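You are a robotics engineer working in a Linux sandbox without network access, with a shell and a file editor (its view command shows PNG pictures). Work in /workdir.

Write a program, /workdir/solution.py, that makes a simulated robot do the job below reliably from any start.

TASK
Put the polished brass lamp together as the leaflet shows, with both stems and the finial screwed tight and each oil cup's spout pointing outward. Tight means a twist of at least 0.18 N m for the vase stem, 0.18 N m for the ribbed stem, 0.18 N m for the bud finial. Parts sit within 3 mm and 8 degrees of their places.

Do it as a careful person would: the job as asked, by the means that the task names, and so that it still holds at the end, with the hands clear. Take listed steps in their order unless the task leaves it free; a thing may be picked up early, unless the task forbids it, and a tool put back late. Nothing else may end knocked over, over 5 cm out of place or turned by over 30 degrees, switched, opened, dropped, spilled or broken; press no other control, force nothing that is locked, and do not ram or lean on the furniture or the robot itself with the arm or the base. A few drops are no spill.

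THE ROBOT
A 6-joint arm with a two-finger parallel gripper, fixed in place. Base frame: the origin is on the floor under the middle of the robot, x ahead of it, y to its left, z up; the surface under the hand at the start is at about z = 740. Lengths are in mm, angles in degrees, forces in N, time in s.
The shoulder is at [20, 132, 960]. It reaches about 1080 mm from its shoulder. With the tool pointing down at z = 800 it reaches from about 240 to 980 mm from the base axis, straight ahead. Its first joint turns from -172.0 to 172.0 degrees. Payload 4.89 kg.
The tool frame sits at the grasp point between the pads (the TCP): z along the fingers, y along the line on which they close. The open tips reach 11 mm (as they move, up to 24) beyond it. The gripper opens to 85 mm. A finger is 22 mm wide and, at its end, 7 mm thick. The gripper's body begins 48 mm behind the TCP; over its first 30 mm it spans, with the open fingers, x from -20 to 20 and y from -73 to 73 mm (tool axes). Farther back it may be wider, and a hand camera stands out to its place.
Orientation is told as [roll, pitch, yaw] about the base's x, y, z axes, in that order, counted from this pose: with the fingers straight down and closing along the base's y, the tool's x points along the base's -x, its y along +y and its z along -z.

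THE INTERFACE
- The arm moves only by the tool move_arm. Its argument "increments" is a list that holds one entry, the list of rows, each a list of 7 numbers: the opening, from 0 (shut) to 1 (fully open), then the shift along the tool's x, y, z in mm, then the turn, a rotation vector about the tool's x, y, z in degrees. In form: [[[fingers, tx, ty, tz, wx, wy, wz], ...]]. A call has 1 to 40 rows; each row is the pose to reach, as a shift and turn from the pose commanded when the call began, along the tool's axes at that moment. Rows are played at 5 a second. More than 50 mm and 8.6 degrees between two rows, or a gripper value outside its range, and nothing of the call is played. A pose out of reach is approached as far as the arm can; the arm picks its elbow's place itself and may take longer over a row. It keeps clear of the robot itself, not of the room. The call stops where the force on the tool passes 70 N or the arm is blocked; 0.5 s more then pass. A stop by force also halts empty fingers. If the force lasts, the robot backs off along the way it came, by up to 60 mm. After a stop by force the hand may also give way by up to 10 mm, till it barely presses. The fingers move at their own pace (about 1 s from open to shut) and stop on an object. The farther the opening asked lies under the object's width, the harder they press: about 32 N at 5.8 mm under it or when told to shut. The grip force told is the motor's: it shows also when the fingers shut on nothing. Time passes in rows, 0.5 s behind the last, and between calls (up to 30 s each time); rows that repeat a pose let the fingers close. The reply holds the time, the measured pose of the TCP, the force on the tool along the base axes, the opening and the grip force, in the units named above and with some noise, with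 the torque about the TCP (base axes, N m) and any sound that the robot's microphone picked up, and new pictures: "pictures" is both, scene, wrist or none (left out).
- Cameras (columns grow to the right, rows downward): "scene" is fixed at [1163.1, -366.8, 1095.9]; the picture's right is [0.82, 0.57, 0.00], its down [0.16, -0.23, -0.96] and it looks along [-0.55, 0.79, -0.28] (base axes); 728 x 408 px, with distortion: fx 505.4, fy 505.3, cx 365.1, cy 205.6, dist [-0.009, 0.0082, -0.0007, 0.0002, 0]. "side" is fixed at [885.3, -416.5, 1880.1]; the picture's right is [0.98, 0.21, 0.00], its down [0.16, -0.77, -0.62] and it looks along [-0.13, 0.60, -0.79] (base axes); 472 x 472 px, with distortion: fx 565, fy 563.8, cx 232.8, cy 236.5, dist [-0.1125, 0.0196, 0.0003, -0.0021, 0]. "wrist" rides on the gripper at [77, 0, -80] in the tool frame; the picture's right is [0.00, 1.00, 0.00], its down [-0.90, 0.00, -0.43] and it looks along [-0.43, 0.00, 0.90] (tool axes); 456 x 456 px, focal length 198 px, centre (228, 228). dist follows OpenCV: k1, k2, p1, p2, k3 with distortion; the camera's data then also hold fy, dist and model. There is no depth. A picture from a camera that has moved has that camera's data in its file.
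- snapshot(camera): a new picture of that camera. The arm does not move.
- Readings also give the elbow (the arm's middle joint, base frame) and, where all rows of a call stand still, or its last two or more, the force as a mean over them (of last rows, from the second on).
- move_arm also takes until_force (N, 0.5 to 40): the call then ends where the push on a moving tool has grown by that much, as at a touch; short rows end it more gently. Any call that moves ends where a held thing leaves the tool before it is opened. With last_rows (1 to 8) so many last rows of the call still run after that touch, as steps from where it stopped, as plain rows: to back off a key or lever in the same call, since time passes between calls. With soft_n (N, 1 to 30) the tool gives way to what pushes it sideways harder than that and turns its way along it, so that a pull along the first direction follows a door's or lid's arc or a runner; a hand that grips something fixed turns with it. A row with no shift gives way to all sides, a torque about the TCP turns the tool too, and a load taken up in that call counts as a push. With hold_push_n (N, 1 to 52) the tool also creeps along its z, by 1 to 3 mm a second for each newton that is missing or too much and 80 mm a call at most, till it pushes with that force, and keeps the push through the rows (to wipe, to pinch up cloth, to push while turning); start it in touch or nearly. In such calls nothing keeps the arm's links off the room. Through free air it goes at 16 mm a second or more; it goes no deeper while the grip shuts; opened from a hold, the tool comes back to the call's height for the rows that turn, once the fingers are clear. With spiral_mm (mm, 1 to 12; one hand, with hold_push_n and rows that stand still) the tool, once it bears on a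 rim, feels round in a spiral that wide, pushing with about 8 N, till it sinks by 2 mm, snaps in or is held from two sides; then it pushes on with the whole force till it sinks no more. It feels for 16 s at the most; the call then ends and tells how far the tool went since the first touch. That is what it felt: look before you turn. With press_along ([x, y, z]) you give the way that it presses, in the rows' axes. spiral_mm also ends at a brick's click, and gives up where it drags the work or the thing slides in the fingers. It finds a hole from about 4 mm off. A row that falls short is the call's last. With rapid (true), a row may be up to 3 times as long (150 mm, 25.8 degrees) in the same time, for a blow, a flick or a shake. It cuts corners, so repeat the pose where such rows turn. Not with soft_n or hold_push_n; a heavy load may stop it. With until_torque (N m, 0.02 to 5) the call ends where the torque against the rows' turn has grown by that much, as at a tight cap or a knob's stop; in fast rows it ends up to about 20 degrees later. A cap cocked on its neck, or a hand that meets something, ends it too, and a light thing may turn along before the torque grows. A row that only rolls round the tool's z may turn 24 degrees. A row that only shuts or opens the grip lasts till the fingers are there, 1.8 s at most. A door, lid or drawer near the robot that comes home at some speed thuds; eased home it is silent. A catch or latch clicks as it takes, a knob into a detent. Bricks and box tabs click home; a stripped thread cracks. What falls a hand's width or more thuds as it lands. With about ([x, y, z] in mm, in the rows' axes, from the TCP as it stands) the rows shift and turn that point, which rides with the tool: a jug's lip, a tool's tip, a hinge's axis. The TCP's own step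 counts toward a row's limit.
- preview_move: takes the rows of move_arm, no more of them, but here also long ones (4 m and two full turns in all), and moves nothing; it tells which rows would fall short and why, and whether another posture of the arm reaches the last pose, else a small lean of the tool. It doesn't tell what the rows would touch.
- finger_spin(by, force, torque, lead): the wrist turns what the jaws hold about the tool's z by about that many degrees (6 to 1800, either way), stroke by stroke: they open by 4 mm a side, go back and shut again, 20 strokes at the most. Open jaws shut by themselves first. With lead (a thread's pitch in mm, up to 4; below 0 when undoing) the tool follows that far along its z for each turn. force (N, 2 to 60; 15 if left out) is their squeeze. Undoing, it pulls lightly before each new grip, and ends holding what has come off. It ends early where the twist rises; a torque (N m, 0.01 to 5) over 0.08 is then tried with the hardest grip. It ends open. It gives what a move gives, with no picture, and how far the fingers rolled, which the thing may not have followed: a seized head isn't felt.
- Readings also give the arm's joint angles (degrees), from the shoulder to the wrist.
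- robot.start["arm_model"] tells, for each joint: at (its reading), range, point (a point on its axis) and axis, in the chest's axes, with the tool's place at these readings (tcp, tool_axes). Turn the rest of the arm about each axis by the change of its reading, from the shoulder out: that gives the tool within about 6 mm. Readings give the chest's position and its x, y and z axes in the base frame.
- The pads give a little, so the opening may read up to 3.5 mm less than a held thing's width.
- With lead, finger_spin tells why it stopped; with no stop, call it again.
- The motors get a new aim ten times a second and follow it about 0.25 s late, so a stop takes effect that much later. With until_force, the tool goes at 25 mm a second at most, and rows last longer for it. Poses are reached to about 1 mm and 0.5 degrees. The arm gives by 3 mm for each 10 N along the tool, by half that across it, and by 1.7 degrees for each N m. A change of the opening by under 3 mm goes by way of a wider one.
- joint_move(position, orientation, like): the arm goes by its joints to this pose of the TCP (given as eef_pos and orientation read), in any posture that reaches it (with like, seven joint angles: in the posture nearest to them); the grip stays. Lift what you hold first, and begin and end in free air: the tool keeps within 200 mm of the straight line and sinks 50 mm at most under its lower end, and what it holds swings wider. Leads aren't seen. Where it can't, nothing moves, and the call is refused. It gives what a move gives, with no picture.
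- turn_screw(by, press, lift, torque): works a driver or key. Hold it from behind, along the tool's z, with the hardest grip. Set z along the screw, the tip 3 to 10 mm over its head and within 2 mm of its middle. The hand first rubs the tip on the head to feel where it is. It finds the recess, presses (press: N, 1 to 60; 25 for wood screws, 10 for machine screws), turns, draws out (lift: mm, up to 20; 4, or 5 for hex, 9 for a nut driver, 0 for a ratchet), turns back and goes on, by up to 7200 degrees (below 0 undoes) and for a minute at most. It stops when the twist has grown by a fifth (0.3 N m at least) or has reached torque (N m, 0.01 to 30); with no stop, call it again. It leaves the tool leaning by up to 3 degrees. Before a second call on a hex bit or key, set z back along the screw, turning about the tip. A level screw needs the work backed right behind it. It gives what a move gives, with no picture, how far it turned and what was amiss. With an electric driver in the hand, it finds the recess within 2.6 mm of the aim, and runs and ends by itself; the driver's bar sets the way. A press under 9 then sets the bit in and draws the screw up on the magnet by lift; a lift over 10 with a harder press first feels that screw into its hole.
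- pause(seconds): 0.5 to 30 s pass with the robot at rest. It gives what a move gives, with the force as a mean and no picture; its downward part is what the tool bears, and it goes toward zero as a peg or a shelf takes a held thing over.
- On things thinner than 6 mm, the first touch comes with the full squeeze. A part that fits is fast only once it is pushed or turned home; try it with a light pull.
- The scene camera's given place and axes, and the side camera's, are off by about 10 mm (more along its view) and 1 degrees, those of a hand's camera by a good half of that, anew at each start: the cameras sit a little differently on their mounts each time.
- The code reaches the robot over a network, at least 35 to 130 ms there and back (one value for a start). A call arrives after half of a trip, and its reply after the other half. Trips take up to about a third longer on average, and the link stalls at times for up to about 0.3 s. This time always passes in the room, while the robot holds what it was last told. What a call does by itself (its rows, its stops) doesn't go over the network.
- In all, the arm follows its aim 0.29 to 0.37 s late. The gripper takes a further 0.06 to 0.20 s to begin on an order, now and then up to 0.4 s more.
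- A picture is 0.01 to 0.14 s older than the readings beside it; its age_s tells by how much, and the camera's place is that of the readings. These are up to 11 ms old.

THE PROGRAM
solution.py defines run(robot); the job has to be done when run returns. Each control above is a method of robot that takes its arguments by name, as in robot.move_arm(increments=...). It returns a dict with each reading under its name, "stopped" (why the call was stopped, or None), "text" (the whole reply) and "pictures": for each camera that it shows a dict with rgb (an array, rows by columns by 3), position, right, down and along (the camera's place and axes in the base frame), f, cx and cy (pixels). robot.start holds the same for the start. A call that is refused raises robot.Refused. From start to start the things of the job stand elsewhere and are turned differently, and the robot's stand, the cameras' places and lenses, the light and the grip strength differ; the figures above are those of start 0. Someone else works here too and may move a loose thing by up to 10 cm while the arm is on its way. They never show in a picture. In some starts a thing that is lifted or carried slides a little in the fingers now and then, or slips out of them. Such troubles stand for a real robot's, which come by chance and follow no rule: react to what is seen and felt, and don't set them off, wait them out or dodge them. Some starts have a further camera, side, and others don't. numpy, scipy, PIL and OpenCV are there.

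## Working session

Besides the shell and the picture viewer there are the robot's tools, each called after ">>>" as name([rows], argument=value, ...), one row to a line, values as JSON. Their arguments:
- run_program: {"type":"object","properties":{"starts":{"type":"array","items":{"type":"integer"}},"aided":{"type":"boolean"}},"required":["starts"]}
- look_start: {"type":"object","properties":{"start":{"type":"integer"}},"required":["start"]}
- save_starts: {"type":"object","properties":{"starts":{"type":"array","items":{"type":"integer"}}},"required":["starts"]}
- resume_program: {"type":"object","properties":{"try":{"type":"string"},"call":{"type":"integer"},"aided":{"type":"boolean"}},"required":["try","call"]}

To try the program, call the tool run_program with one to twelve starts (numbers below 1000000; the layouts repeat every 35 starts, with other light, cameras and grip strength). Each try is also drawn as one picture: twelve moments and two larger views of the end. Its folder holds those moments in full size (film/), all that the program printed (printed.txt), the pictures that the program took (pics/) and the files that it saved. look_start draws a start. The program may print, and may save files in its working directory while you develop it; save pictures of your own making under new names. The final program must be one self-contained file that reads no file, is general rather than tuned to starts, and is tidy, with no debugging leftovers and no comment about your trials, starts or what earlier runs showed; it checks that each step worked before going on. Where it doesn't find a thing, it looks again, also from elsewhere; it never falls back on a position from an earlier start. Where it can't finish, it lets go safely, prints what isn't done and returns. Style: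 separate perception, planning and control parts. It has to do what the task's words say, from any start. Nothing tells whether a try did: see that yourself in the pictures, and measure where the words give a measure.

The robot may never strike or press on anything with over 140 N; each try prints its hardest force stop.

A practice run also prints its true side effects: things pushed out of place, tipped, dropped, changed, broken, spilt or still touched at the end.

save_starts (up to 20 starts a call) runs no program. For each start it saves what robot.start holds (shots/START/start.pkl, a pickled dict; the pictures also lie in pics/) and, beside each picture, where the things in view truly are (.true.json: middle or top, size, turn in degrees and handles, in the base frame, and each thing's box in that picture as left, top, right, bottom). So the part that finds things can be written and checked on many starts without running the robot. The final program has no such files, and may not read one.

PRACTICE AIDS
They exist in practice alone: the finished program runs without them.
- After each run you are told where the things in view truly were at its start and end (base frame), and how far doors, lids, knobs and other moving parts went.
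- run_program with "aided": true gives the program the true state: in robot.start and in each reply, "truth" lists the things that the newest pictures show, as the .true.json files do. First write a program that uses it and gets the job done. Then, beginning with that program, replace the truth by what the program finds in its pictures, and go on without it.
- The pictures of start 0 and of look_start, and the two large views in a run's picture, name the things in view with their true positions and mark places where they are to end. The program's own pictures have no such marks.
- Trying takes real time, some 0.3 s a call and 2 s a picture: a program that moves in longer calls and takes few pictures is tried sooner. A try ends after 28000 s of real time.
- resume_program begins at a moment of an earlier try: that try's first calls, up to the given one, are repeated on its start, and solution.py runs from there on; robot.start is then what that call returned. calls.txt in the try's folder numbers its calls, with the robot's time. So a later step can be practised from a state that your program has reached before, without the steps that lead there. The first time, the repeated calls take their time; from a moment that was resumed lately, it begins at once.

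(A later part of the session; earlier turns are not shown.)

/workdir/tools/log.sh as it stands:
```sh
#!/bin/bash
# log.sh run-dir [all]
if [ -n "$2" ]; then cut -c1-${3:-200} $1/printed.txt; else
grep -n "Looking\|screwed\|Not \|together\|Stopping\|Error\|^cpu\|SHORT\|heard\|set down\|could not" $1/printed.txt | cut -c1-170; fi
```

>>> run_program(starts=[0,1,4,5,7,9], aided=true)

```text
start 0: the program ran to its end; ended at 1323 s after 443 calls; force stops 0; side effects: none; picture: runs/021_start0/film.png
truly, at the start (base frame, mm): lamp foot middle [693.0, 515.0, 779.0], turned -37.0 degrees; drip plate middle [486.0, 378.0, 751.0], turned -39.0 degrees; large bead middle [357.0, 483.0, 747.0], turned 135.0 degrees; five-armed ring middle [593.0, 689.0, 751.0], turned 130.0 degrees; oil cup middle [730.0, 311.0, 754.0], turned -155.0 degrees; oil cup middle [1020.0, 155.0, 754.0], turned -33.0 degrees; oil cup middle [894.0, 91.0, 754.0], turned -30.0 degrees; oil cup middle [622.0, 188.0, 754.0], turned -152.0 degrees; oil cup middle [618.0, 312.0, 754.0], turned 20.0 degrees; lipped bowl middle [893.0, 506.0, 752.0], turned -49.0 degrees; small bead middle [775.0, 230.0, 746.0], turned 118.0 degrees; vase stem middle [516.0, 791.0, 781.0], turned 56.0 degrees; ribbed stem middle [442.0, 733.0, 785.0], turned 121.0 degrees; bud finial middle [677.0, 252.0, 761.0], turned -149.0 degrees
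truly, at the end (base frame, mm): lamp foot middle [692.0, 514.0, 779.0], turned -38.0 degrees; drip plate middle [692.0, 515.0, 783.0], turned -41.0 degrees; large bead middle [692.0, 515.0, 801.0], turned 124.0 degrees; five-armed ring middle [699.0, 513.0, 870.0], turned 78.0 degrees; oil cup middle [727.0, 575.0, 879.0], turned 150.0 degrees; oil cup middle [701.0, 444.0, 879.0], turned 7.0 degrees; oil cup middle [628.0, 485.0, 879.0], turned -66.0 degrees; oil cup middle [645.0, 567.0, 879.0], turned -138.0 degrees; oil cup middle [762.0, 500.0, 879.0], turned 78.0 degrees; lipped bowl middle [693.0, 515.0, 938.0], turned -63.0 degrees; small bead middle [692.0, 515.0, 956.0], turned 138.0 degrees; vase stem middle [692.0, 514.0, 850.0], turned 13.0 degrees; ribbed stem middle [692.0, 514.0, 926.0], turned 73.0 degrees; bud finial middle [692.0, 514.0, 983.0], turned -159.0 degrees; leaflet middle [923.0, 702.0, 873.0], turned -45.0 degrees
ft the tool
      [981.1] held w 0.0 z 162.2 err [ 39.61 -10.53 162.2 ] yaw -13.4
Looking again: the part has slipped out of the fingers
      [982.3] held w 0.0 z 160.7 err [ 39.16  -9.86 160.7 ] yaw -13.3
[1004.8]   lamp True support 0.90/710 fit [0.42 0.32 0.  ] 0.1 err [0.6  0.56 0.  ]
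[1009.9] survey done, 79 pictures, leaflet [852.2  628.24 740.  ] 46
     lipped bowl [495.06 552.53 740.  ] err [-0.94  0.53  0.  ] yaw -0.1
[1012.0] located lipped bowl [495.16 553.6  740.  ] support 0.98/310 err [-0.84  1.6   0.  ] yaw -0.4
[1023.6]   grip w 20.9/22 F 32.1 tilt 0>0 gap 37.1 roll 1 hover support 1.00/243 [-0.12 -0.69  0.  ]
[1038.3]   inserted [0.76 0.34 0.1 ] err [ 0.37 -0.1   0.1 ] yaw 0.6
[1047.6]   lipped bowl turned -0.4 nominal err [-0.4  -0.44  0.  ] yaw 0.7
[1051.9] located small bead [776.16 230.51 740.  ] support 1.00/365 err [1.16 0.51 0.  ]
[1063.0]   grip w 30.6/31 F 31.7 tilt 0>0 gap 30.4 roll -2 hover support 0.97/200 [0.63 0.39 0.  ]
[1076.2]   inserted [ 0.54  0.31 -0.1 ] err [ 1.15  0.86 -0.1 ]
[1085.5]   lamp True support 0.85/608 fit [-0.2   0.82  0.  ] -0.2 err [0.6  0.56 0.  ]
[1088.8] located bud finial [676.96 253.07 740.  ] support 1.00/238 err [-0.04  1.07  0.  ]
[1103.6]   grip w 28.8/28 F 31.6 tilt 0>0 gap 33.4 roll 1 hover support 0.95/165 [-0.49  0.33  0.  ]
      [1119.6] move_arm [692.4, 514.0, 997.9] w 28.8 F [0.5, 0.0, 0.4] the tool went since the first touch: [-0.1, -0.1, 0.0] | stopped in row 7: it sank and bears again, or is held from two sides
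[1119.6]   inserted [-0.02 -0.4   7.3 ] err [0.59 0.16 0.3 ]
      [1183.9] finger_spin [692.2, 514.1, 995.1] w 43.9 F [-0.1, -0.2, 0.0] fingers rolled: 1050.0 | strokes: 7
      [1248.2] finger_spin [693.2, 514.8, 990.6] w 43.9 F [-0.6, -0.4, 0.6] fingers rolled: 900.0 | strokes: 6
      [1295.2] finger_spin [692.0, 513.9, 989.4] w 43.1 F [1.2, -0.1, 0.7] fingers rolled: 273.0 | strokes: 5 | stopped: the twist at the wrist rose to the torque asked for
The bud finial is screwed down to 0.50 N m.
[1304.3]   lamp True support 0.76/502 fit [0.42 1.5  0.  ] -0.6 err [ 0.  -0.1  0. ]
[1306.7]   oil cup turned -0.1 nominal err [-0.9   0.23  0.  ] yaw -0.3
[1308.4]   oil cup turned 0.2 nominal err [-0.24 -0.2   0.  ] yaw 0.7
[1313.3]   oil cup turned 0.5 nominal err [-0.98 -0.93  0.  ] yaw 0.7
[1317.3]   oil cup turned -1.6 nominal err [-1.05  0.41  0.  ] yaw 0.7
[1321.4]   oil cup turned 0.3 nominal err [-0.66  0.71  0.  ] yaw 0.7
The lamp is together.
cpu 99 sim 1323.0 setbacks 0

start 1: the program ran to its end; ended at 1208 s after 380 calls; force stops 0; side effects: none; picture: runs/021_start1/film.png
truly, at the start (base frame, mm): lamp foot middle [572.0, 558.0, 779.0], turned -37.0 degrees; drip plate middle [253.0, 512.0, 751.0], turned 173.0 degrees; large bead middle [148.0, 772.0, 747.0], turned -103.0 degrees; five-armed ring middle [457.0, 759.0, 751.0], turned 47.0 degrees; oil cup middle [700.0, 616.0, 754.0], turned 37.0 degrees; oil cup middle [716.0, 388.0, 754.0], turned -78.0 degrees; oil cup middle [728.0, 505.0, 754.0], turned -64.0 degrees; oil cup middle [745.0, 224.0, 754.0], turned -4.0 degrees; oil cup middle [441.0, 380.0, 754.0], turned -166.0 degrees; lipped bowl middle [488.0, 281.0, 752.0], turned 30.0 degrees; small bead middle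 [881.0, 385.0, 746.0], turned 17.0 degrees; vase stem middle [514.0, 443.0, 781.0], turned -90.0 degrees; ribbed stem middle [376.0, 888.0, 785.0], turned 158.0 degrees; bud finial middle [872.0, 317.0, 761.0], turned 34.0 degrees
truly, at the end (base frame, mm): lamp foot middle [572.0, 558.0, 779.0], turned -37.0 degrees; drip plate middle [573.0, 559.0, 783.0], turned 152.0 degrees; large bead middle [572.0, 559.0, 801.0], turned -150.0 degrees; five-armed ring middle [575.0, 552.0, 870.0], turned 19.0 degrees; oil cup middle [643.0, 560.0, 879.0], turned 92.0 degrees; oil cup middle [515.0, 598.0, 879.0], turned -125.0 degrees; oil cup middle [517.0, 516.0, 879.0], turned -53.0 degrees; oil cup middle [596.0, 492.0, 879.0], turned 19.0 degrees; oil cup middle [593.0, 626.0, 879.0], turned 163.0 degrees; lipped bowl middle [573.0, 558.0, 938.0], turned 21.0 degrees; small bead middle [572.0, 558.0, 956.0], turned 37.0 degrees; vase stem middle [572.0, 558.0, 850.0], turned -99.0 degrees; ribbed stem middle [572.0, 558.0, 926.0], turned 120.0 degrees; bud finial middle [572.0, 558.0, 983.0], turned 25.0 degrees; leaflet middle [779.0, 770.0, 873.0], turned -44.0 degrees
  0.  ]
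[810.6]   inserted [ 0.46  0.34 -0.1 ] err [-0.4   0.21 -0.1 ] yaw -0.0
[820.2]   oil cup turned -0.5 nominal err [-0.86 -0.14  0.  ] yaw 0.1
[823.4] located lipped bowl [487.5  281.91 740.  ] support 0.95/325 err [-0.5   0.91  0.  ] yaw -0.2
[837.2]   grip w 21.4/22 F 21.1 tilt 0>0 gap 37.1 roll -2 hover support 1.00/221 [-0.03 -0.26  0.  ]
[853.0]   inserted [ 0.19  0.16 -0.2 ] err [-0.21  0.16 -0.2 ] yaw -0.0
[862.4]   lipped bowl turned -0.4 nominal err [-0.4  0.   0. ] yaw 0.1
[869.0] located small bead [880.12 384.6  740.  ] support 1.00/364 err [-0.88 -0.4   0.  ]
[887.0]   grip w 31.9/31 F 20.9 tilt 0>0 gap 18.2 roll -13 hover support 0.93/196 [0.61 0.87 0.  ]
[908.8]   inserted [0.33 0.23 0.  ] err [-0.07 -0.77  0.  ]
[916.1]   lamp True support 0.77/567 fit [-0.23  0.11  0.  ] -0.0 err [0.6 0.  0. ]
[920.3] located bud finial [871.49 316.73 740.  ] support 0.95/213 err [-0.51 -0.27  0.  ]
[940.0]   grip w 28.9/28 F 20.9 tilt 0>0 gap 33.4 roll 2 hover support 0.92/158 [-0.66 -0.06  0.  ]
      [957.4] move_arm [571.6, 557.7, 998.5] w 28.9 F [-0.2, 1.5, 0.1] the tool went since the first touch: [0.0, -0.1, -0.1] | stopped in row 7: it sank and bears again, or is held from two sides
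[957.4]   inserted [-0.3  -0.01  7.3 ] err [ 0.3  -0.01  0.3 ]
      [1023.1] finger_spin [572.1, 558.0, 996.0] w 44.1 F [0.5, 0.3, -0.2] fingers rolled: 1040.0 | strokes: 7
      [1084.7] finger_spin [572.4, 557.4, 993.7] w 44.1 F [0.4, 0.1, -0.2] fingers rolled: 900.0 | strokes: 6
      [1133.8] finger_spin [572.4, 557.9, 993.7] w 44.1 F [-0.5, 0.4, -0.7] fingers rolled: 368.0 | strokes: 5 | stopped: it turns too hard, or the strokes slip, at about 0.33 N m
      [1153.3] finger_spin [572.2, 557.9, 993.3] w 43.2 F [0.3, 0.3, 0.1] fingers rolled: 200.0 | strokes: 3
      [1182.8] finger_spin [572.6, 557.9, 993.2] w 44.1 F [-0.6, 0.6, 0.0] fingers rolled: 159.0 | strokes: 4 | stopped: it turns too hard, or the strokes slip, at about 0.32 N m
The bud finial is screwed down to 0.33 N m.
[1189.3]   lamp True support 0.88/499 fit [-0.26  0.45  0.  ] -1.8 err [ 0.6 -0.1  0. ]
[1191.5]   oil cup turned 0.4 nominal err [ 0.25 -1.73  0.  ] yaw 2.1
[1196.4]   oil cup turned 0.1 nominal err [-2.08 -0.97  0.  ] yaw 2.1
[1198.7]   oil cup turned 1.4 nominal err [1.29 0.81 0.  ] yaw 2.1
[1201.4]   oil cup turned 0.0 nominal err [-0.56  2.39  0.  ] yaw 1.1
[1206.1]   oil cup turned -0.2 nominal err [-2.71  0.72  0.  ] yaw 2.1
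The lamp is together.
cpu 71 sim 1207.6 setbacks 0

start 4: the program ran to its end; ended at 1277 s after 413 calls; force stops 0; side effects: none; picture: runs/021_start4/film.png
truly, at the start (base frame, mm): lamp foot middle [655.0, 385.0, 779.0], turned -154.0 degrees; drip plate middle [406.0, 509.0, 751.0], turned -42.0 degrees; large bead middle [488.0, 678.0, 747.0], turned 27.0 degrees; five-armed ring middle [355.0, 796.0, 751.0], turned 125.0 degrees; oil cup middle [774.0, 307.0, 754.0], turned 129.0 degrees; oil cup middle [962.0, 140.0, 754.0], turned 16.0 degrees; oil cup middle [699.0, 96.0, 754.0], turned -105.0 degrees; oil cup middle [751.0, 486.0, 754.0], turned 76.0 degrees; oil cup middle [898.0, 259.0, 754.0], turned 132.0 degrees; lipped bowl middle [519.0, 290.0, 752.0], turned 71.0 degrees; small bead middle [787.0, 178.0, 746.0], turned -36.0 degrees; vase stem middle [244.0, 523.0, 781.0], turned -126.0 degrees; ribbed stem middle [633.0, 886.0, 785.0], turned -145.0 degrees; bud finial middle [850.0, 432.0, 761.0], turned 142.0 degrees
truly, at the end (base frame, mm): lamp foot middle [671.0, 324.0, 779.0], turned -154.0 degrees; drip plate middle [672.0, 323.0, 783.0], turned -73.0 degrees; large bead middle [672.0, 323.0, 801.0], turned -4.0 degrees; five-armed ring middle [677.0, 322.0, 870.0], turned 67.0 degrees; oil cup middle [636.0, 385.0, 879.0], turned -149.0 degrees; oil cup middle [665.0, 254.0, 879.0], turned -5.0 degrees; oil cup middle [603.0, 309.0, 879.0], turned -77.0 degrees; oil cup middle [737.0, 296.0, 879.0], turned 68.0 degrees; oil cup middle [718.0, 378.0, 879.0], turned 139.0 degrees; lipped bowl middle [671.0, 324.0, 938.0], turned 70.0 degrees; small bead middle [670.0, 324.0, 956.0], turned -26.0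 degrees; vase stem middle [671.0, 324.0, 850.0], turned 170.0 degrees; ribbed stem middle [671.0, 324.0, 926.0], turned 158.0 degrees; bud finial middle [671.0, 324.0, 983.0], turned 108.0 degrees
 0.86 -0.5   0.  ] yaw -0.4
[916.9] located oil cup [850.26  99.52 740.  ] support 1.00/157 err [ 0.37 -0.65  0.  ] yaw -0.3
[930.8]   grip w 43.7/44 F 38.8 tilt 0>0 gap 43.5 roll 154 hover support 0.75/178 [-0.65  0.04  0.  ]
[954.8]   inserted [-0.26  0.11 -0.3 ] err [ 0.08  0.3  -0.3 ] yaw -0.2
[964.0]   oil cup turned 0.3 nominal err [0.34 0.2  0.  ] yaw -0.4
[966.4] located lipped bowl [520.39 290.07 740.  ] support 0.76/324 err [1.39 0.07 0.  ] yaw 0.0
[980.2]   grip w 22.1/22 F 38.9 tilt 0>0 gap 17.2 roll -2 hover support 1.00/242 [-0.55  0.43  0.  ]
[1000.1]   inserted [ 0.1   0.46 -0.2 ] err [ 0.25  0.48 -0.2 ] yaw -0.4
[1010.6]   lipped bowl turned 0.6 nominal err [0.15 0.02 0.  ] yaw -0.4
[1014.8] located small bead [787.81 177.49 740.  ] support 1.00/348 err [ 0.81 -0.51  0.  ]
[1031.0]   grip w 30.5/31 F 38.7 tilt 0>0 gap 30.4 roll 3 hover support 1.00/211 [1.52 0.37 0.  ]
[1044.2]   inserted [-0.06 -0.1  -0.1 ] err [ 1.09 -0.08 -0.1 ]
[1051.6]   lamp True support 0.78/557 fit [0.55 0.17 0.  ] 0.1 err [0.15 0.02 0.  ]
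[1055.3] located bud finial [850.22 431.36 740.  ] support 1.00/235 err [ 0.22 -0.64  0.  ]
[1070.2]   grip w 28.5/28 F 39.0 tilt 0>0 gap 20.2 roll 20 hover support 0.94/171 [-0.35  0.62  0.  ]
      [1078.8] held w 28.5 z 231.7 err [ 0.52 -0.05  1.7 ] tilt 3
      [1085.6] move_arm [671.5, 323.7, 998.8] w 28.5 F [0.7, 1.0, -0.1] the tool went since the first touch: [-0.2, -0.1, 0.0] | stopped in row 7: it sank and bears again, or is held from two sides
[1085.6]   inserted [ 0.67 -0.12  8.  ] err [ 0.82 -0.1   1.  ]
      [1152.0] finger_spin [670.6, 323.7, 996.5] w 42.6 F [-0.1, 0.4, 0.1] fingers rolled: 1030.0 | strokes: 7
      [1215.5] finger_spin [670.7, 323.9, 994.6] w 42.6 F [-0.3, -0.2, -0.1] fingers rolled: 900.0 | strokes: 6
      [1253.7] finger_spin [670.8, 324.0, 994.7] w 42.6 F [-0.7, 0.4, 0.1] fingers rolled: 274.0 | strokes: 4 | stopped: the twist at the wrist rose to the torque asked for
The bud finial is screwed down to 0.50 N m.
[1261.1]   lamp True support 0.77/496 fit [0.54 0.19 0.  ] 0.1 err [-0.2  0.   0. ]
[1264.6]   oil cup turned 0.7 nominal err [ 0.17  0.07 -0.  ] yaw -0.4
[1266.4]   oil cup turned -0.3 nominal err [ 0.41  0.34 -0.  ] yaw -0.4
[1268.2]   oil cup turned 0.4 nominal err [-0.28  0.69 -0.  ] yaw -1.4
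[1270.1]   oil cup turned 0.8 nominal err [ 0.51 -0.52 -0.  ] yaw -0.4
[1275.7]   oil cup turned 0.8 nominal err [-0.01  0.18 -0.  ] yaw -0.4
The lamp is together.
cpu 98 sim 1277.2 setbacks 0

start 5: the program ran to its end; ended at 1712 s after 596 calls; force stops 0; side effects: none; picture: runs/021_start5/film.png
truly, at the start (base frame, mm): lamp foot middle [719.0, 538.0, 779.0], turned -38.0 degrees; drip plate middle [294.0, 473.0, 751.0], turned -28.0 degrees; large bead middle [313.0, 776.0, 747.0], turned 55.0 degrees; five-armed ring middle [476.0, 633.0, 751.0], turned 141.0 degrees; oil cup middle [974.0, 375.0, 754.0], turned -72.0 degrees; oil cup middle [483.0, 432.0, 754.0], turned -170.0 degrees; oil cup middle [669.0, 262.0, 754.0], turned 111.0 degrees; oil cup middle [567.0, 502.0, 754.0], turned -94.0 degrees; oil cup middle [628.0, 396.0, 754.0], turned -153.0 degrees; lipped bowl middle [808.0, 388.0, 752.0], turned -118.0 degrees; small bead middle [699.0, 108.0, 746.0], turned 27.0 degrees; vase stem middle [544.0, 920.0, 781.0], turned -89.0 degrees; ribbed stem middle [436.0, 768.0, 785.0], turned 39.0 degrees; bud finial middle [735.0, 184.0, 761.0], turned 15.0 degrees
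truly, at the end (base frame, mm): lamp foot middle [703.0, 525.0, 779.0], turned -38.0 degrees; drip plate middle [704.0, 525.0, 783.0], turned -49.0 degrees; large bead middle [704.0, 525.0, 801.0], turned 22.0 degrees; five-armed ring middle [707.0, 531.0, 870.0], turned 153.0 degrees; oil cup middle [641.0, 493.0, 879.0], turned -62.0 degrees; oil cup middle [715.0, 456.0, 879.0], turned 9.0 degrees; oil cup middle [774.0, 515.0, 879.0], turned 81.0 degrees; oil cup middle [653.0, 575.0, 879.0], turned -134.0 degrees; oil cup middle [735.0, 588.0, 879.0], turned 153.0 degrees; lipped bowl middle [704.0, 526.0, 938.0], turned -132.0 degrees; small bead middle [703.0, 524.0, 956.0], turned 55.0 degrees; vase stem middle [703.0, 525.0, 850.0], turned 102.0 degrees; ribbed stem middle [703.0, 525.0, 926.0], turned -6.0 degrees; bud finial middle [703.0, 525.0, 983.0], turned 16.0 degrees; leaflet middle [823.0, 711.0, 873.0], turned -46.0 degrees
95 388.93 740.  ] support 0.91/319 err [-0.05  0.93  0.  ] yaw -0.2
[1306.4]   grip w 21.0/22 F 21.3 tilt 0>0 gap 20.5 roll -2 hover support 1.00/252 [ 0.2  -0.11  0.  ]
[1327.1]   inserted [ 0.44 -0.54  0.5 ] err [-0.26  0.16  0.5 ] yaw 5.5
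[1335.9]   lipped bowl turned -6.1 nominal err [-0.7  0.7  0. ] yaw 6.0
[1347.3]   grip w 22.2/22 F 20.8 tilt 0>0 gap 11.0 roll -0 hover support 0.40/89 [0.37 1.21 0.  ]
[1356.4]   lipped bowl turned -0.1 nominal err [-0.7 -1.3  0. ] yaw -0.0
[1362.0] located small bead [699.62 108.56 740.  ] support 1.00/360 err [0.62 0.56 0.  ]
[1370.6]   grip w 31.8/31 F 20.9 tilt 0>0 gap 27.3 roll -2 hover support 0.97/218 [ 0.92 -0.19  0.  ]
[1388.8]   inserted [-0.15  0.24  0.1 ] err [0.15 0.94 0.1 ]
[1398.0]   lamp True support 0.81/598 fit [-0.1   0.31  0.  ] 0.2 err [-0.7 -0.3  0. ]
[1401.5] located bud finial [734.46 184.7  740.  ] support 1.00/213 err [-0.54  0.7   0.  ]
[1415.4]   grip w 28.7/28 F 21.0 tilt 0>0 gap 33.4 roll 4 hover support 0.93/180 [-0.35  0.4   0.  ]
      [1438.5] move_arm [702.7, 524.2, 998.3] w 28.7 F [0.6, 1.4, 0.1] the tool went since the first touch: [-0.2, -0.3, -0.2] | stopped in row 7: it sank and bears again, or is held from two sides
[1438.5]   inserted [ 0.02 -0.15  7.31] err [-0.68 -0.45  0.31]
      [1502.8] finger_spin [702.9, 524.4, 993.6] w 44.2 F [0.6, 0.4, 0.4] fingers rolled: 1050.0 | strokes: 7
      [1564.7] finger_spin [702.8, 524.7, 989.8] w 44.1 F [0.4, 1.3, 0.6] fingers rolled: 900.0 | strokes: 6
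      [1627.0] finger_spin [703.1, 524.7, 987.9] w 44.1 F [0.1, -0.3, -0.1] fingers rolled: 549.0 | strokes: 6 | stopped: it turns too hard, or the strokes slip, at about 0.31 N m
      [1646.7] finger_spin [704.1, 524.6, 987.4] w 43.2 F [-1.0, -0.1, 0.1] fingers rolled: 200.0 | strokes: 3
      [1675.0] finger_spin [703.3, 524.7, 986.9] w 43.2 F [0.1, -0.1, -0.2] fingers rolled: 129.0 | strokes: 4 | stopped: it turns too hard, or the strokes slip, at about 0.34 N m
The bud finial is screwed down to 0.34 N m.
[1684.6]   lamp True support 0.85/498 fit [0.4  0.39 0.  ] -1.3 err [ 0.3 -0.3  0. ]
[1686.9]   oil cup turned 1.0 nominal err [ 0.89 -1.45  0.  ] yaw 1.0
[1689.6]   oil cup turned 0.1 nominal err [-0.86 -1.21  0.  ] yaw 1.0
[1701.2]   oil cup turned -1.5 nominal err [-1.41  1.42  0.  ] yaw 2.0
[1704.1]   oil cup turned -0.3 nominal err [1.86 0.37 0.  ] yaw 2.0
[1710.0]   oil cup turned -1.1 nominal err [-0.44  1.82  0.  ] yaw 2.0
The lamp is together.
cpu 122 sim 1711.5 setbacks 0

start 7: the program ran to its end; ended at 1159 s after 354 calls; force stops 0; side effects: none; picture: runs/021_start7/film.png
truly, at the start (base frame, mm): lamp foot middle [582.0, -281.0, 779.0], turned 141.0 degrees; drip plate middle [548.0, -57.0, 751.0], turned -103.0 degrees; large bead middle [730.0, 94.0, 747.0], turned 0.0 degrees; five-armed ring middle [766.0, -72.0, 751.0], turned -80.0 degrees; oil cup middle [597.0, -579.0, 754.0], turned -31.0 degrees; oil cup middle [565.0, -453.0, 754.0], turned 21.0 degrees; oil cup middle [726.0, -507.0, 754.0], turned 7.0 degrees; oil cup middle [532.0, -677.0, 754.0], turned 62.0 degrees; oil cup middle [854.0, -577.0, 754.0], turned 155.0 degrees; lipped bowl middle [758.0, -334.0, 752.0], turned 137.0 degrees;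 small bead middle [862.0, -684.0, 746.0], turned 18.0 degrees; vase stem middle [502.0, 83.0, 781.0], turned 84.0 degrees; ribbed stem middle [882.0, 187.0, 785.0], turned -34.0 degrees; bud finial middle [748.0, -435.0, 761.0], turned 60.0 degrees
truly, at the end (base frame, mm): lamp foot middle [582.0, -281.0, 779.0], turned 141.0 degrees; drip plate middle [582.0, -281.0, 783.0], turned -123.0 degrees; large bead middle [582.0, -281.0, 801.0], turned -40.0 degrees; five-armed ring middle [578.0, -277.0, 870.0], turned -132.0 degrees; oil cup middle [597.0, -350.0, 879.0], turned 12.0 degrees; oil cup middle [530.0, -234.0, 879.0], turned -131.0 degrees; oil cup middle [522.0, -317.0, 879.0], turned -59.0 degrees; oil cup middle [653.0, -289.0, 879.0], turned 84.0 degrees; oil cup middle [612.0, -216.0, 879.0], turned 156.0 degrees; lipped bowl middle [582.0, -281.0, 938.0], turned 160.0 degrees; small bead middle [582.0, -281.0, 956.0], turned -66.0 degrees; vase stem middle [582.0, -281.0, 850.0], turned 25.0 degrees; ribbed stem middle [582.0, -281.0, 926.0], turned -101.0 degrees; bud finial middle [582.0, -281.0, 983.0], turned 24.0 degrees; leaflet middle [992.0, -267.0, 873.0], turned -88.0 degrees
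4 -0.74 -0.09] yaw -0.5
[810.5]   oil cup turned 0.2 nominal err [-0.29 -1.27  0.  ] yaw -0.6
[815.3] located oil cup [ 527.34 -674.99  740.  ] support 1.00/160 err [-0.68 -0.1   0.  ] yaw -0.3
[833.6]   grip w 43.8/44 F 39.1 tilt 0>0 gap 43.5 roll 144 hover support 0.99/169 [0.48 0.22 0.  ]
[846.6]   inserted [-0.52  0.35 -0.3 ] err [-0.93  0.32 -0.3 ] yaw 0.1
[856.1]   oil cup turned -0.5 nominal err [-0.41 -0.03  0.  ] yaw 0.4
[859.6] located lipped bowl [ 757.73 -333.8   740.  ] support 0.83/315 err [-0.27  0.2   0.  ] yaw 0.3
[871.6]   grip w 22.0/22 F 40.6 tilt 0>0 gap 17.0 roll 24 hover support 1.00/236 [-0.42 -0.28  0.  ]
[885.1]   inserted [-0.28  0.44 -0.3 ] err [ 0.02  0.44 -0.3 ] yaw -0.4
[893.9]   lipped bowl turned 0.3 nominal err [0.3 0.  0. ] yaw -0.6
[897.5] located small bead [ 675.17 -573.69  740.  ] support 1.00/364 err [-0.83 -0.69  0.  ]
[905.4]   grip w 31.7/31 F 40.9 tilt 0>0 gap 30.4 roll -2 hover support 0.96/208 [ 1.02 -0.84  0.  ]
[919.8]   inserted [-0.58 -0.37 -0.1 ] err [-0.28 -0.37 -0.1 ]
[927.2]   lamp True support 0.84/560 fit [-0.64  0.29  0.  ] -0.1 err [0.3 0.  0. ]
[930.3] located bud finial [ 746.98 -435.73  740.  ] support 1.00/210 err [-1.02 -0.73  0.  ]
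[939.3]   grip w 28.4/28 F 40.6 tilt 0>0 gap 33.4 roll -2 hover support 0.96/172 [0.1  0.22 0.  ]
      [956.3] move_arm [581.9, -280.2, 997.8] w 27.9 F [1.4, 0.3, 0.4] the tool went since the first touch: [0.1, -0.1, -0.1] | stopped in row 7: it sank and bears again, or is held from two sides
[956.3]   inserted [-0.23  0.39  7.3 ] err [0.07 0.39 0.3 ]
      [1023.2] finger_spin [582.6, -280.7, 995.4] w 42.0 F [0.6, -0.2, -0.8] fingers rolled: 1050.0 | strokes: 7
      [1088.3] finger_spin [581.8, -280.8, 993.3] w 42.0 F [0.3, -0.1, 0.6] fingers rolled: 900.0 | strokes: 6
      [1134.2] finger_spin [582.4, -280.8, 993.2] w 42.5 F [0.0, 0.6, -0.6] fingers rolled: 259.0 | strokes: 5 | stopped: the twist at the wrist rose to the torque asked for
The bud finial is screwed down to 0.50 N m.
[1141.2]   lamp True support 0.83/487 fit [-0.56 -0.4   0.  ] -0.2 err [0.4 0.2 0. ]
[1143.3]   oil cup turned 0.5 nominal err [-1.17 -1.3   0.  ] yaw 0.4
[1145.4]   oil cup turned 1.1 nominal err [ 0.6  -0.74  0.  ] yaw 0.4
[1149.5]   oil cup turned 0.7 nominal err [-0.27 -0.55  0.  ] yaw -0.6
[1154.3]   oil cup turned 1.0 nominal err [-0.19 -1.07  0.  ] yaw -0.6
[1157.8]   oil cup turned -0.4 nominal err [-0.31  0.17  0.  ] yaw 0.4
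The lamp is together.
cpu 80 sim 1159.3 setbacks 0

start 9: the program ran to its end; ended at 1355 s after 445 calls; force stops 0; side effects: none; picture: runs/021_start9/film.png
truly, at the start (base frame, mm): lamp foot middle [778.0, 463.0, 779.0], turned -46.0 degrees; drip plate middle [408.0, 439.0, 751.0], turned 146.0 degrees; large bead middle [297.0, 568.0, 747.0], turned -8.0 degrees; five-armed ring middle [608.0, 599.0, 751.0], turned -152.0 degrees; oil cup middle [698.0, 365.0, 754.0], turned -37.0 degrees; oil cup middle [787.0, 256.0, 754.0], turned -46.0 degrees; oil cup middle [1054.0, 289.0, 754.0], turned -38.0 degrees; oil cup middle [885.0, 141.0, 754.0], turned -48.0 degrees; oil cup middle [894.0, 235.0, 754.0], turned 34.0 degrees; lipped bowl middle [578.0, 285.0, 752.0], turned -2.0 degrees; small bead middle [946.0, 354.0, 746.0], turned -49.0 degrees; vase stem middle [384.0, 749.0, 781.0], turned -166.0 degrees; ribbed stem middle [455.0, 652.0, 785.0], turned -86.0 degrees; bud finial middle [827.0, 333.0, 761.0], turned 72.0 degrees
truly, at the end (base frame, mm): lamp foot middle [757.0, 450.0, 779.0], turned -45.0 degrees; drip plate middle [757.0, 449.0, 783.0], turned 136.0 degrees; large bead middle [758.0, 449.0, 801.0], turned -42.0 degrees; five-armed ring middle [752.0, 455.0, 870.0], turned -140.0 degrees; oil cup middle [762.0, 379.0, 879.0], turned 4.0 degrees; oil cup middle [692.0, 423.0, 879.0], turned -68.0 degrees; oil cup middle [711.0, 504.0, 879.0], turned -140.0 degrees; oil cup middle [825.0, 433.0, 879.0], turned 76.0 degrees; oil cup middle [793.0, 510.0, 879.0], turned 148.0 degrees; lipped bowl middle [758.0, 450.0, 938.0], turned 8.0 degrees; small bead middle [757.0, 450.0, 956.0], turned -55.0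 degrees; vase stem middle [757.0, 450.0, 850.0], turned 142.0 degrees; ribbed stem middle [757.0, 450.0, 926.0], turned -138.0 degrees; bud finial middle [757.0, 450.0, 983.0], turned 56.0 degrees; leaflet middle [907.0, 628.0, 873.0], turned -41.0 degrees
.98/163 [-0.13  0.91  0.  ]
[1002.7]   inserted [-0.09  0.43 -0.2 ] err [ 0.99  0.41 -0.2 ] yaw 0.2
[1012.5]   oil cup turned 0.5 nominal err [ 1.08 -0.02  0.  ] yaw 0.2
[1017.1] located lipped bowl [578.37 284.31 740.  ] support 0.82/321 err [ 0.37 -0.69  0.  ] yaw 0.6
[1028.7]   grip w 21.9/22 F 22.6 tilt 0>0 gap 37.1 roll 6 hover support 1.00/220 [0.39 0.32 0.  ]
[1050.8]   inserted [ 0.43  0.8  -0.  ] err [-0.37  0.2  -0.  ] yaw -0.1
[1060.2]   lipped bowl turned 0.1 nominal err [-0.8 -0.6  0. ] yaw 0.2
[1064.7] located small bead [776.5  148.91 740.  ] support 1.00/360 err [ 1.5  -1.09  0.  ]
[1075.2]   grip w 31.1/31 F 22.7 tilt 0>0 gap 30.4 roll 1 hover support 0.89/198 [0.73 0.62 0.  ]
      [1096.0] held w 31.1 z 230.7 err [0.87 0.22 0.7 ] tilt 3
      [1102.1] move_arm [758.8, 451.3, 975.5] w 30.6 F [-0.2, 0.7, 0.8] the tool went since the first touch: [1.7, 2.8, -21.1] | stopped in row 14: it sank and bears again, or is held from two sides
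[1102.1]   inserted [ 1.78  1.53 -0.5 ] err [ 1.98  0.93 -0.5 ]
[1111.5]   lamp True support 0.84/591 fit [ 0.27 -0.36  0.  ] 0.1 err [ 0.2 -0.6  0. ]
[1115.4] located bud finial [774.01  48.79 740.  ] support 1.00/228 err [ 0.01 -1.21  0.  ]
[1135.9]   grip w 28.7/28 F 23.1 tilt 0>0 gap 33.4 roll 3 hover support 0.92/161 [0.1  0.58 0.  ]
      [1160.5] move_arm [756.7, 449.4, 998.2] w 28.3 F [0.3, 1.5, -2.5] the tool went since the first touch: [-0.4, -0.2, -0.1] | stopped in row 7: it sank and bears again, or is held from two sides
[1160.5]   inserted [-0.19  0.33  7.2 ] err [ 0.01 -0.27  0.2 ]
      [1225.9] finger_spin [756.8, 450.3, 995.5] w 43.3 F [0.1, 0.4, -0.1] fingers rolled: 1050.0 | strokes: 7
      [1290.3] finger_spin [756.5, 449.6, 993.8] w 42.6 F [0.2, -0.3, 0.9] fingers rolled: 900.0 | strokes: 6
      [1329.1] finger_spin [756.7, 449.8, 994.0] w 42.8 F [0.3, -0.6, 0.6] fingers rolled: 320.0 | strokes: 4 | stopped: it turns too hard, or the strokes slip, at about 0.42 N m
The bud finial is screwed down to 0.42 N m.
[1336.4]   lamp True support 0.86/488 fit [ 1.29 -0.97  0.  ] -0.3 err [-0.3 -0.2  0. ]
[1338.7]   oil cup turned -1.0 nominal err [-0.39 -0.83  0.  ] yaw 1.2
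[1340.5]   oil cup turned -0.6 nominal err [0.73 0.62 0.  ] yaw 1.2
[1343.1]   oil cup turned 0.3 nominal err [0.17 1.11 0.  ] yaw 1.2
[1347.4]   oil cup turned -0.2 nominal err [-0.9  -1.04  0.  ] yaw 1.2
[1353.1]   oil cup turned 1.0 nominal err [-0.35  0.33  0.  ] yaw 1.2
The lamp is together.
cpu 101 sim 1354.8 setbacks 0
```

```bash
cd /workdir; for d in runs/021_*; do echo $d; tools/log.sh $d | grep -v "together\|^[0-9]*:cpu"; done
```

```text
runs/021_start0
20:[141.3]   set down [875.34 225.04 740.  ] err [ 0.37 -0.    0.  ] yaw -0.7
22:Looking again: the lipped bowl is not under the hand
29:[218.7]   set down [475.74 550.45 740.  ] err [-0.26 -0.55  0.  ] yaw -0.1
32:[263.7]   set down [323.86 799.34 740.  ] err [-0.14  0.34  0.  ]
46:The vase stem is screwed down to 0.50 N m.
58:The ribbed stem is screwed down to 0.50 N m.
87:Looking again: the part has slipped out of the fingers
107:The bud finial is screwed down to 0.50 N m.
runs/021_start1
20:[121.6]   set down [275.42 800.11 740.  ] err [-0.58  0.11  0.  ]
23:[158.2]   set down [600.3  347.59 740.  ] err [0.2  0.52 0.  ] yaw 0.8
37:The vase stem is screwed down to 0.50 N m.
49:The ribbed stem is screwed down to 0.40 N m.
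91:The bud finial is screwed down to 0.33 N m.
runs/021_start4
20:[149.0]   set down [574.54 599.   740.  ] err [0.54 0.   0.  ]
23:[196.6]   set down [601.4  175.28 740.  ] err [ 1.21 -1.11  0.  ] yaw 0.5
24:Looking again: something has been moved near the oil cup
31:[257.3]   set down [850.25  99.93 740.  ] err [ 0.36 -0.24  0.  ] yaw -1.2
46:The vase stem is screwed down to 0.50 N m.
58:The ribbed stem is screwed down to 0.50 N m.
97:The bud finial is screwed down to 0.50 N m.
runs/021_start5
19:Looking again: the oil cup is not under the hand
25:[197.4]   set down [575.83 351.33 740.  ] err [-0.15  2.37  0.  ] yaw 0.5
28:[236.0]   set down [424.69 326.43 740.  ] err [0.28 0.29 0.  ] yaw 3.7
31:[281.0]   set down [848.26 250.1  740.  ] err [0.81 0.4  0.  ] yaw 0.5
36:Looking again: the part has slipped out of the fingers
46:[384.7]   set down [199.32 824.61 740.  ] err [-0.68 -0.39  0.  ]
66:Looking again: the vase stem did not come to its seat
71:[558.6]   set down [524.1 225.7 740. ] err [-13.9 -27.3  24. ] tilt 0 true 93
77:[624.1]   set down [525.73 225.34 740.  ] err [-0.27  0.34  0.  ]
83:The vase stem is screwed down to 0.50 N m.
95:The ribbed stem is screwed down to 0.41 N m.
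110:Looking again: the part has slipped out of the fingers
146:The bud finial is screwed down to 0.34 N m.
runs/021_start7
20:[137.9]   set down [ 474.58 -550.08  740.  ] err [-0.47 -0.68  0.  ] yaw -0.0
24:[186.0]   set down [ 675.05 -574.44  740.  ] err [-0.95 -1.44  0.  ]
40:The vase stem is screwed down to 0.50 N m.
52:The ribbed stem is screwed down to 0.50 N m.
91:The bud finial is screwed down to 0.50 N m.
runs/021_start9
20:[146.6]   set down [900.18  24.61 740.  ] err [ 0.64 -0.16  0.  ] yaw 0.2
23:[181.7]   set down [674.63 199.63 740.  ] err [ 0.19 -0.26  0.  ] yaw 1.0
26:[227.2]   set down [775.83 149.37 740.  ] err [ 0.83 -0.63  0.  ]
29:[269.7]   set down [774.14  49.32 740.  ] err [ 0.14 -0.68  0.  ]
47:The vase stem is screwed down to 0.50 N m.
59:The ribbed stem is screwed down to 0.50 N m.
99:The bud finial is screwed down to 0.42 N m.
```

View /workdir/runs/021_start4/film.png

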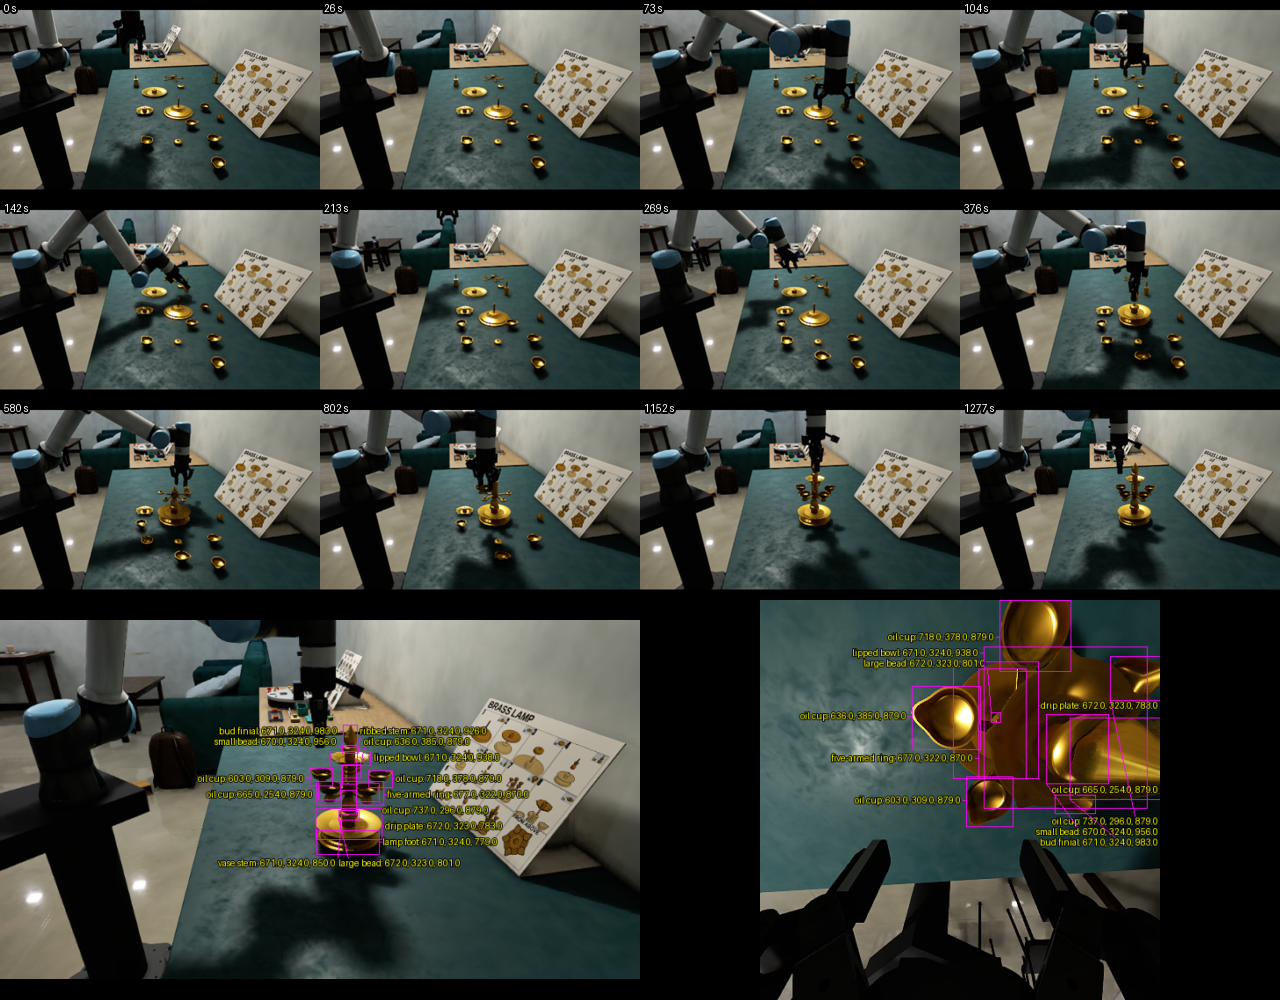

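```bash
cd /workdir && sed -n '17,24p;32,80p;106,116p' runs/021_start5/printed.txt | cut -c1-230; grep -h "held w" runs/021_start{0,1,4,7,9}/printed.txt | wc -l;  grep -h "first touch" runs/021_*/printed.txt | grep -v "w 2[78]" | cut -c1-200
```

```text
[98.5] located lamp foot [719.12 538.24 740.  ] support 1.00/570 err [0.12 0.24 0.  ]
[104.8] located oil cup [978.09 376.84 740.  ] support 0.96/169 err [-0.19  0.45  0.  ] yaw 0.3
Looking again: the oil cup is not under the hand
[155.5]   lamp True support 1.00/247 fit [0.42 0.83 0.  ] 0.0 err [0.12 0.24 0.  ]
[160.7] survey done, 31 pictures, leaflet [766.09 652.41 740.  ] 43
     oil cup [951.46 424.98 740.  ] err [0.15 0.67 0.  ] yaw 0.5
[166.5] located oil cup [629.91 392.72 740.  ] support 0.97/159 err [-0.13  0.73  0.  ] yaw 0.2
[186.4]   grip w 43.4/44 F 20.4 tilt 0>0 gap 43.5 roll 119 hover support 0.90/184 [-0.4  -0.73  0.  ]
[289.9] located vase stem [543.7  920.49 740.  ] support 0.91/190 err [-0.3   0.49  0.  ]
[302.9]   grip w 35.6/36 F 20.9 tilt 39>39 gap 28.6 roll 168 hover support 1.00/85 [ 0.16 -0.29  0.  ]
      [307.3] move_arm [358.4, 865.1, 783.8] w 0.0 F [0.4, 0.0, -0.7] stopped in row 8: the held thing left the tool
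      [307.3] held w 0.0 z 15.7 err [-73.91 -33.24  15.73]
Looking again: the part has slipped out of the fingers
      [308.5] held w 0.0 z 16.4 err [-72.09 -33.11  16.44]
[338.5]   lamp True support 1.00/300 fit [ 0.46 -0.07  0.  ] 0.0 err [0.12 0.24 0.  ]
[346.0] survey done, 48 pictures, leaflet [766.09 652.41 740.  ] 43
     oil cup [575.83 351.33 740.  ] err [-0.15  2.37  0.  ] yaw 0.5
     oil cup [424.69 326.43 740.  ] err [0.28 0.29 0.  ] yaw 3.7
     oil cup [848.26 250.1  740.  ] err [0.81 0.4  0.  ] yaw 0.5
     vase stem [433.34 907.19 740.  ] err [-0.66  1.19  0.  ]
[349.4] located vase stem [433.11 907.04 740.  ] support 1.00/130 err [-0.89  1.04  0.  ]
[371.9]   grip w 35.1/36 F 20.1 tilt 34>34 gap 29.8 roll -144 hover support 1.00/129 [0.35 0.02 0.  ]
[384.7]   set down [199.32 824.61 740.  ] err [-0.68 -0.39  0.  ]
[391.9] located lamp foot [718.85 538.39 740.  ] support 1.00/566 err [-0.15  0.39  0.  ]
[404.9]   grip w 7.1/7 F 21.0 tilt 0>0 gap 0.0 roll -99 hover support 1.00/504 [-0.07  0.12  0.  ]
[415.4] located lamp foot [704.06 525.59 740.  ] support 1.00/566 err [0.06 0.59 0.  ]
[419.2] located drip plate [293.81 473.4  740.  ] support 1.00/303 err [-0.19  0.4   0.  ]
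[431.0]   grip w 29.0/30 F 20.9 tilt 0>0 gap 35.5 roll -1 hover support 1.00/324 [-0.26 -0.19  0.  ]
[453.0]   inserted [ 1.32  0.27 -0.1 ] err [ 1.38  0.86 -0.1 ]
[460.6]   lamp True support 1.00/267 fit [0.3  0.34 0.  ] 0.0 err [0.06 0.59 0.  ]
[465.8] located large bead [313.32 776.13 740.  ] support 1.00/457 err [0.32 0.13 0.  ]
[479.9]   grip w 42.8/43 F 20.6 tilt 0>0 gap 31.4 roll 2 hover support 0.95/299 [-0.16  0.66  0.  ]
[496.8]   inserted [ 0.72 -0.25 -0.2 ] err [ 0.78  0.34 -0.2 ]
[504.8]   lamp True support 1.00/306 fit [0.16 0.44 0.  ] 0.0 err [0.06 0.59 0.  ]
[509.2] located vase stem [199.38 825.29 740.  ] support 1.00/142 err [-0.62  0.29  0.  ]
[523.3]   grip w 35.5/36 F 21.5 tilt 0>0 gap 40.1 roll 1 hover support 0.77/195 [0.32 0.41 0.  ]
      [525.0] held w 30.7 z 13.1 err [-0.01  0.88 13.1 ] tilt 1
      [533.1] held w 30.7 z 91.3 err [ 3.55  1.45 17.3 ] tilt 1 true 24
      [534.6] held w 30.7 z 86.5 err [ 4.69  2.44 16.5 ] tilt 0 true 34
      [537.0] held w 30.7 z 85.8 err [ 4.24  1.93 16.8 ] tilt 0 true 35
      [545.7] move_arm [701.7, 522.1, 844.3] w 30.5 F [0.3, -0.9, -2.6] the tool went since the first touch: [-2.7, -4.0, -16.5] | stopped in row 8: it sank and bears again, or is held from two sides
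      [545.7] held w 30.5 z 69.4 err [ 5.7   3.21 14.3 ] tilt 3 true 53
Looking again: the vase stem did not come to its seat
      [546.9] held w 30.5 z 69.7 err [ 4.98  3.49 14.7 ] tilt 3 true 53
      [548.4] held w 30.5 z 94.3 err [ 5.08  3.5  14.2 ] tilt 3 true 53
      [552.7] held w 30.5 z 18.1 err [ 2.9   4.81 15.1 ] tilt 1 true 48
      [554.7] held w 30.5 z 12.0 err [ 3.41  4.81 15.  ] tilt 1 true 48
[558.6]   set down [524.1 225.7 740. ] err [-13.9 -27.3  24. ] tilt 0 true 93
[582.6]   lamp True support 0.99/199 fit [1.02 0.56 0.  ] 0.0 err [0.06 0.59 0.  ]
[586.8] survey done, 69 pictures, leaflet [766.09 652.41 740.  ] 43
     vase stem [514.4  221.35 760.43] err [ 0.65  1.21 -0.26] tilt 95 true 93
[597.8] located vase stem [513.81 220.82 758.54] support 0.84/577 err [ 0.2   0.72 -0.37] tilt 93 true 93
[610.3]   grip w 35.6/36 F 21.0 tilt -30>63 gap 14.7 roll 150 hover support 0.89/364 [-0.64  0.03  0.05]
[624.1]   set down [525.73 225.34 740.  ] err [-0.27  0.34  0.  ]
[629.0] located vase stem [525.62 225.93 740.  ] support 1.00/138 err [-0.38  0.93  0.  ]
[644.8]   grip w 36.1/36 F 20.5 tilt 0>0 gap 40.1 roll 1 hover support 0.99/196 [ 0.17 -0.27  0.  ]
[663.7]   inserted [-0.28 -0.41  5.  ] err [-0.21  0.18  0.  ]
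[1094.5] located oil cup [575.3  350.05 740.  ] support 1.00/163 err [-0.67  1.09  0.  ] yaw 0.3
[1106.9]   grip w 44.0/44 F 21.5 tilt 0>0 gap 43.5 roll 86 hover support 1.00/174 [ 0.23 -0.61  0.  ]
      [1111.3] move_arm [538.2, 479.9, 787.5] w 0.0 F [0.4, -0.2, -0.2] stopped in row 7: the held thing left the tool
      [1111.3] held w 0.0 z 11.0 err [54.34 52.56 11.  ] yaw 8.3
Looking again: the part has slipped out of the fingers
      [1112.5] held w 0.0 z 11.4 err [55.01 51.78 11.4 ] yaw 8.3
[1141.2]   lamp True support 0.86/466 fit [1.08 1.05 0.  ] -0.3 err [-0.7 -0.3  0. ]
[1146.0] survey done, 99 pictures, leaflet [766.09 652.41 740.  ] 43
     oil cup [573.3  387.27 740.  ] err [0.84 1.52 0.  ] yaw 0.4
[1148.9] located oil cup [572.55 386.94 740.  ] support 1.00/161 err [0.09 1.19 0.  ] yaw 0.3
[1165.1]   grip w 43.7/44 F 20.8 tilt 0>0 gap 35.4 roll 96 hover support 1.00/178 [-0.17 -0.86  0.  ]
5
      [387.1] move_arm [671.5, 323.8, 849.0] w 35.5 F [-0.9, 0.2, -1.9] the tool went since the first touch: [-1.8, 0.7, -4.9] | stopped in row 8: it sank and bears again, or is held from two sides
      [545.7] move_arm [701.7, 522.1, 844.3] w 30.5 F [0.3, -0.9, -2.6] the tool went since the first touch: [-2.7, -4.0, -16.5] | stopped in row 8: it sank and bears again, or is held from two sides
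      [266.8] move_arm [580.4, -280.1, 818.7] w 41.7 F [0.6, -0.1, 0.6] the tool went since the first touch: [-1.3, 1.6, -24.9] | stopped in row 15: it sank and bears again, or is held from two sides
      [308.8] move_arm [581.7, -280.4, 848.6] w 36.0 F [0.3, -1.5, -2.0] the tool went since the first touch: [-0.2, 1.5, -4.8] | stopped in row 8: it sank and bears again, or is held from two sides
      [801.5] move_arm [533.5, -237.2, 901.3] w 43.6 F [0.3, 0.3, 0.0] the tool went since the first touch: [1.3, 1.2, -9.0] | stopped in row 10: it sank and bears again, or is held from two sides
      [448.3] move_arm [757.3, 450.0, 849.1] w 35.7 F [0.3, -0.1, -1.3] the tool went since the first touch: [-1.7, 0.3, -5.0] | stopped in row 8: it sank and bears again, or is held from two sides
      [1102.1] move_arm [758.8, 451.3, 975.5] w 30.6 F [-0.2, 0.7, 0.8] the tool went since the first touch: [1.7, 2.8, -21.1] | stopped in row 14: it sank and bears again, or is held from two sides
```

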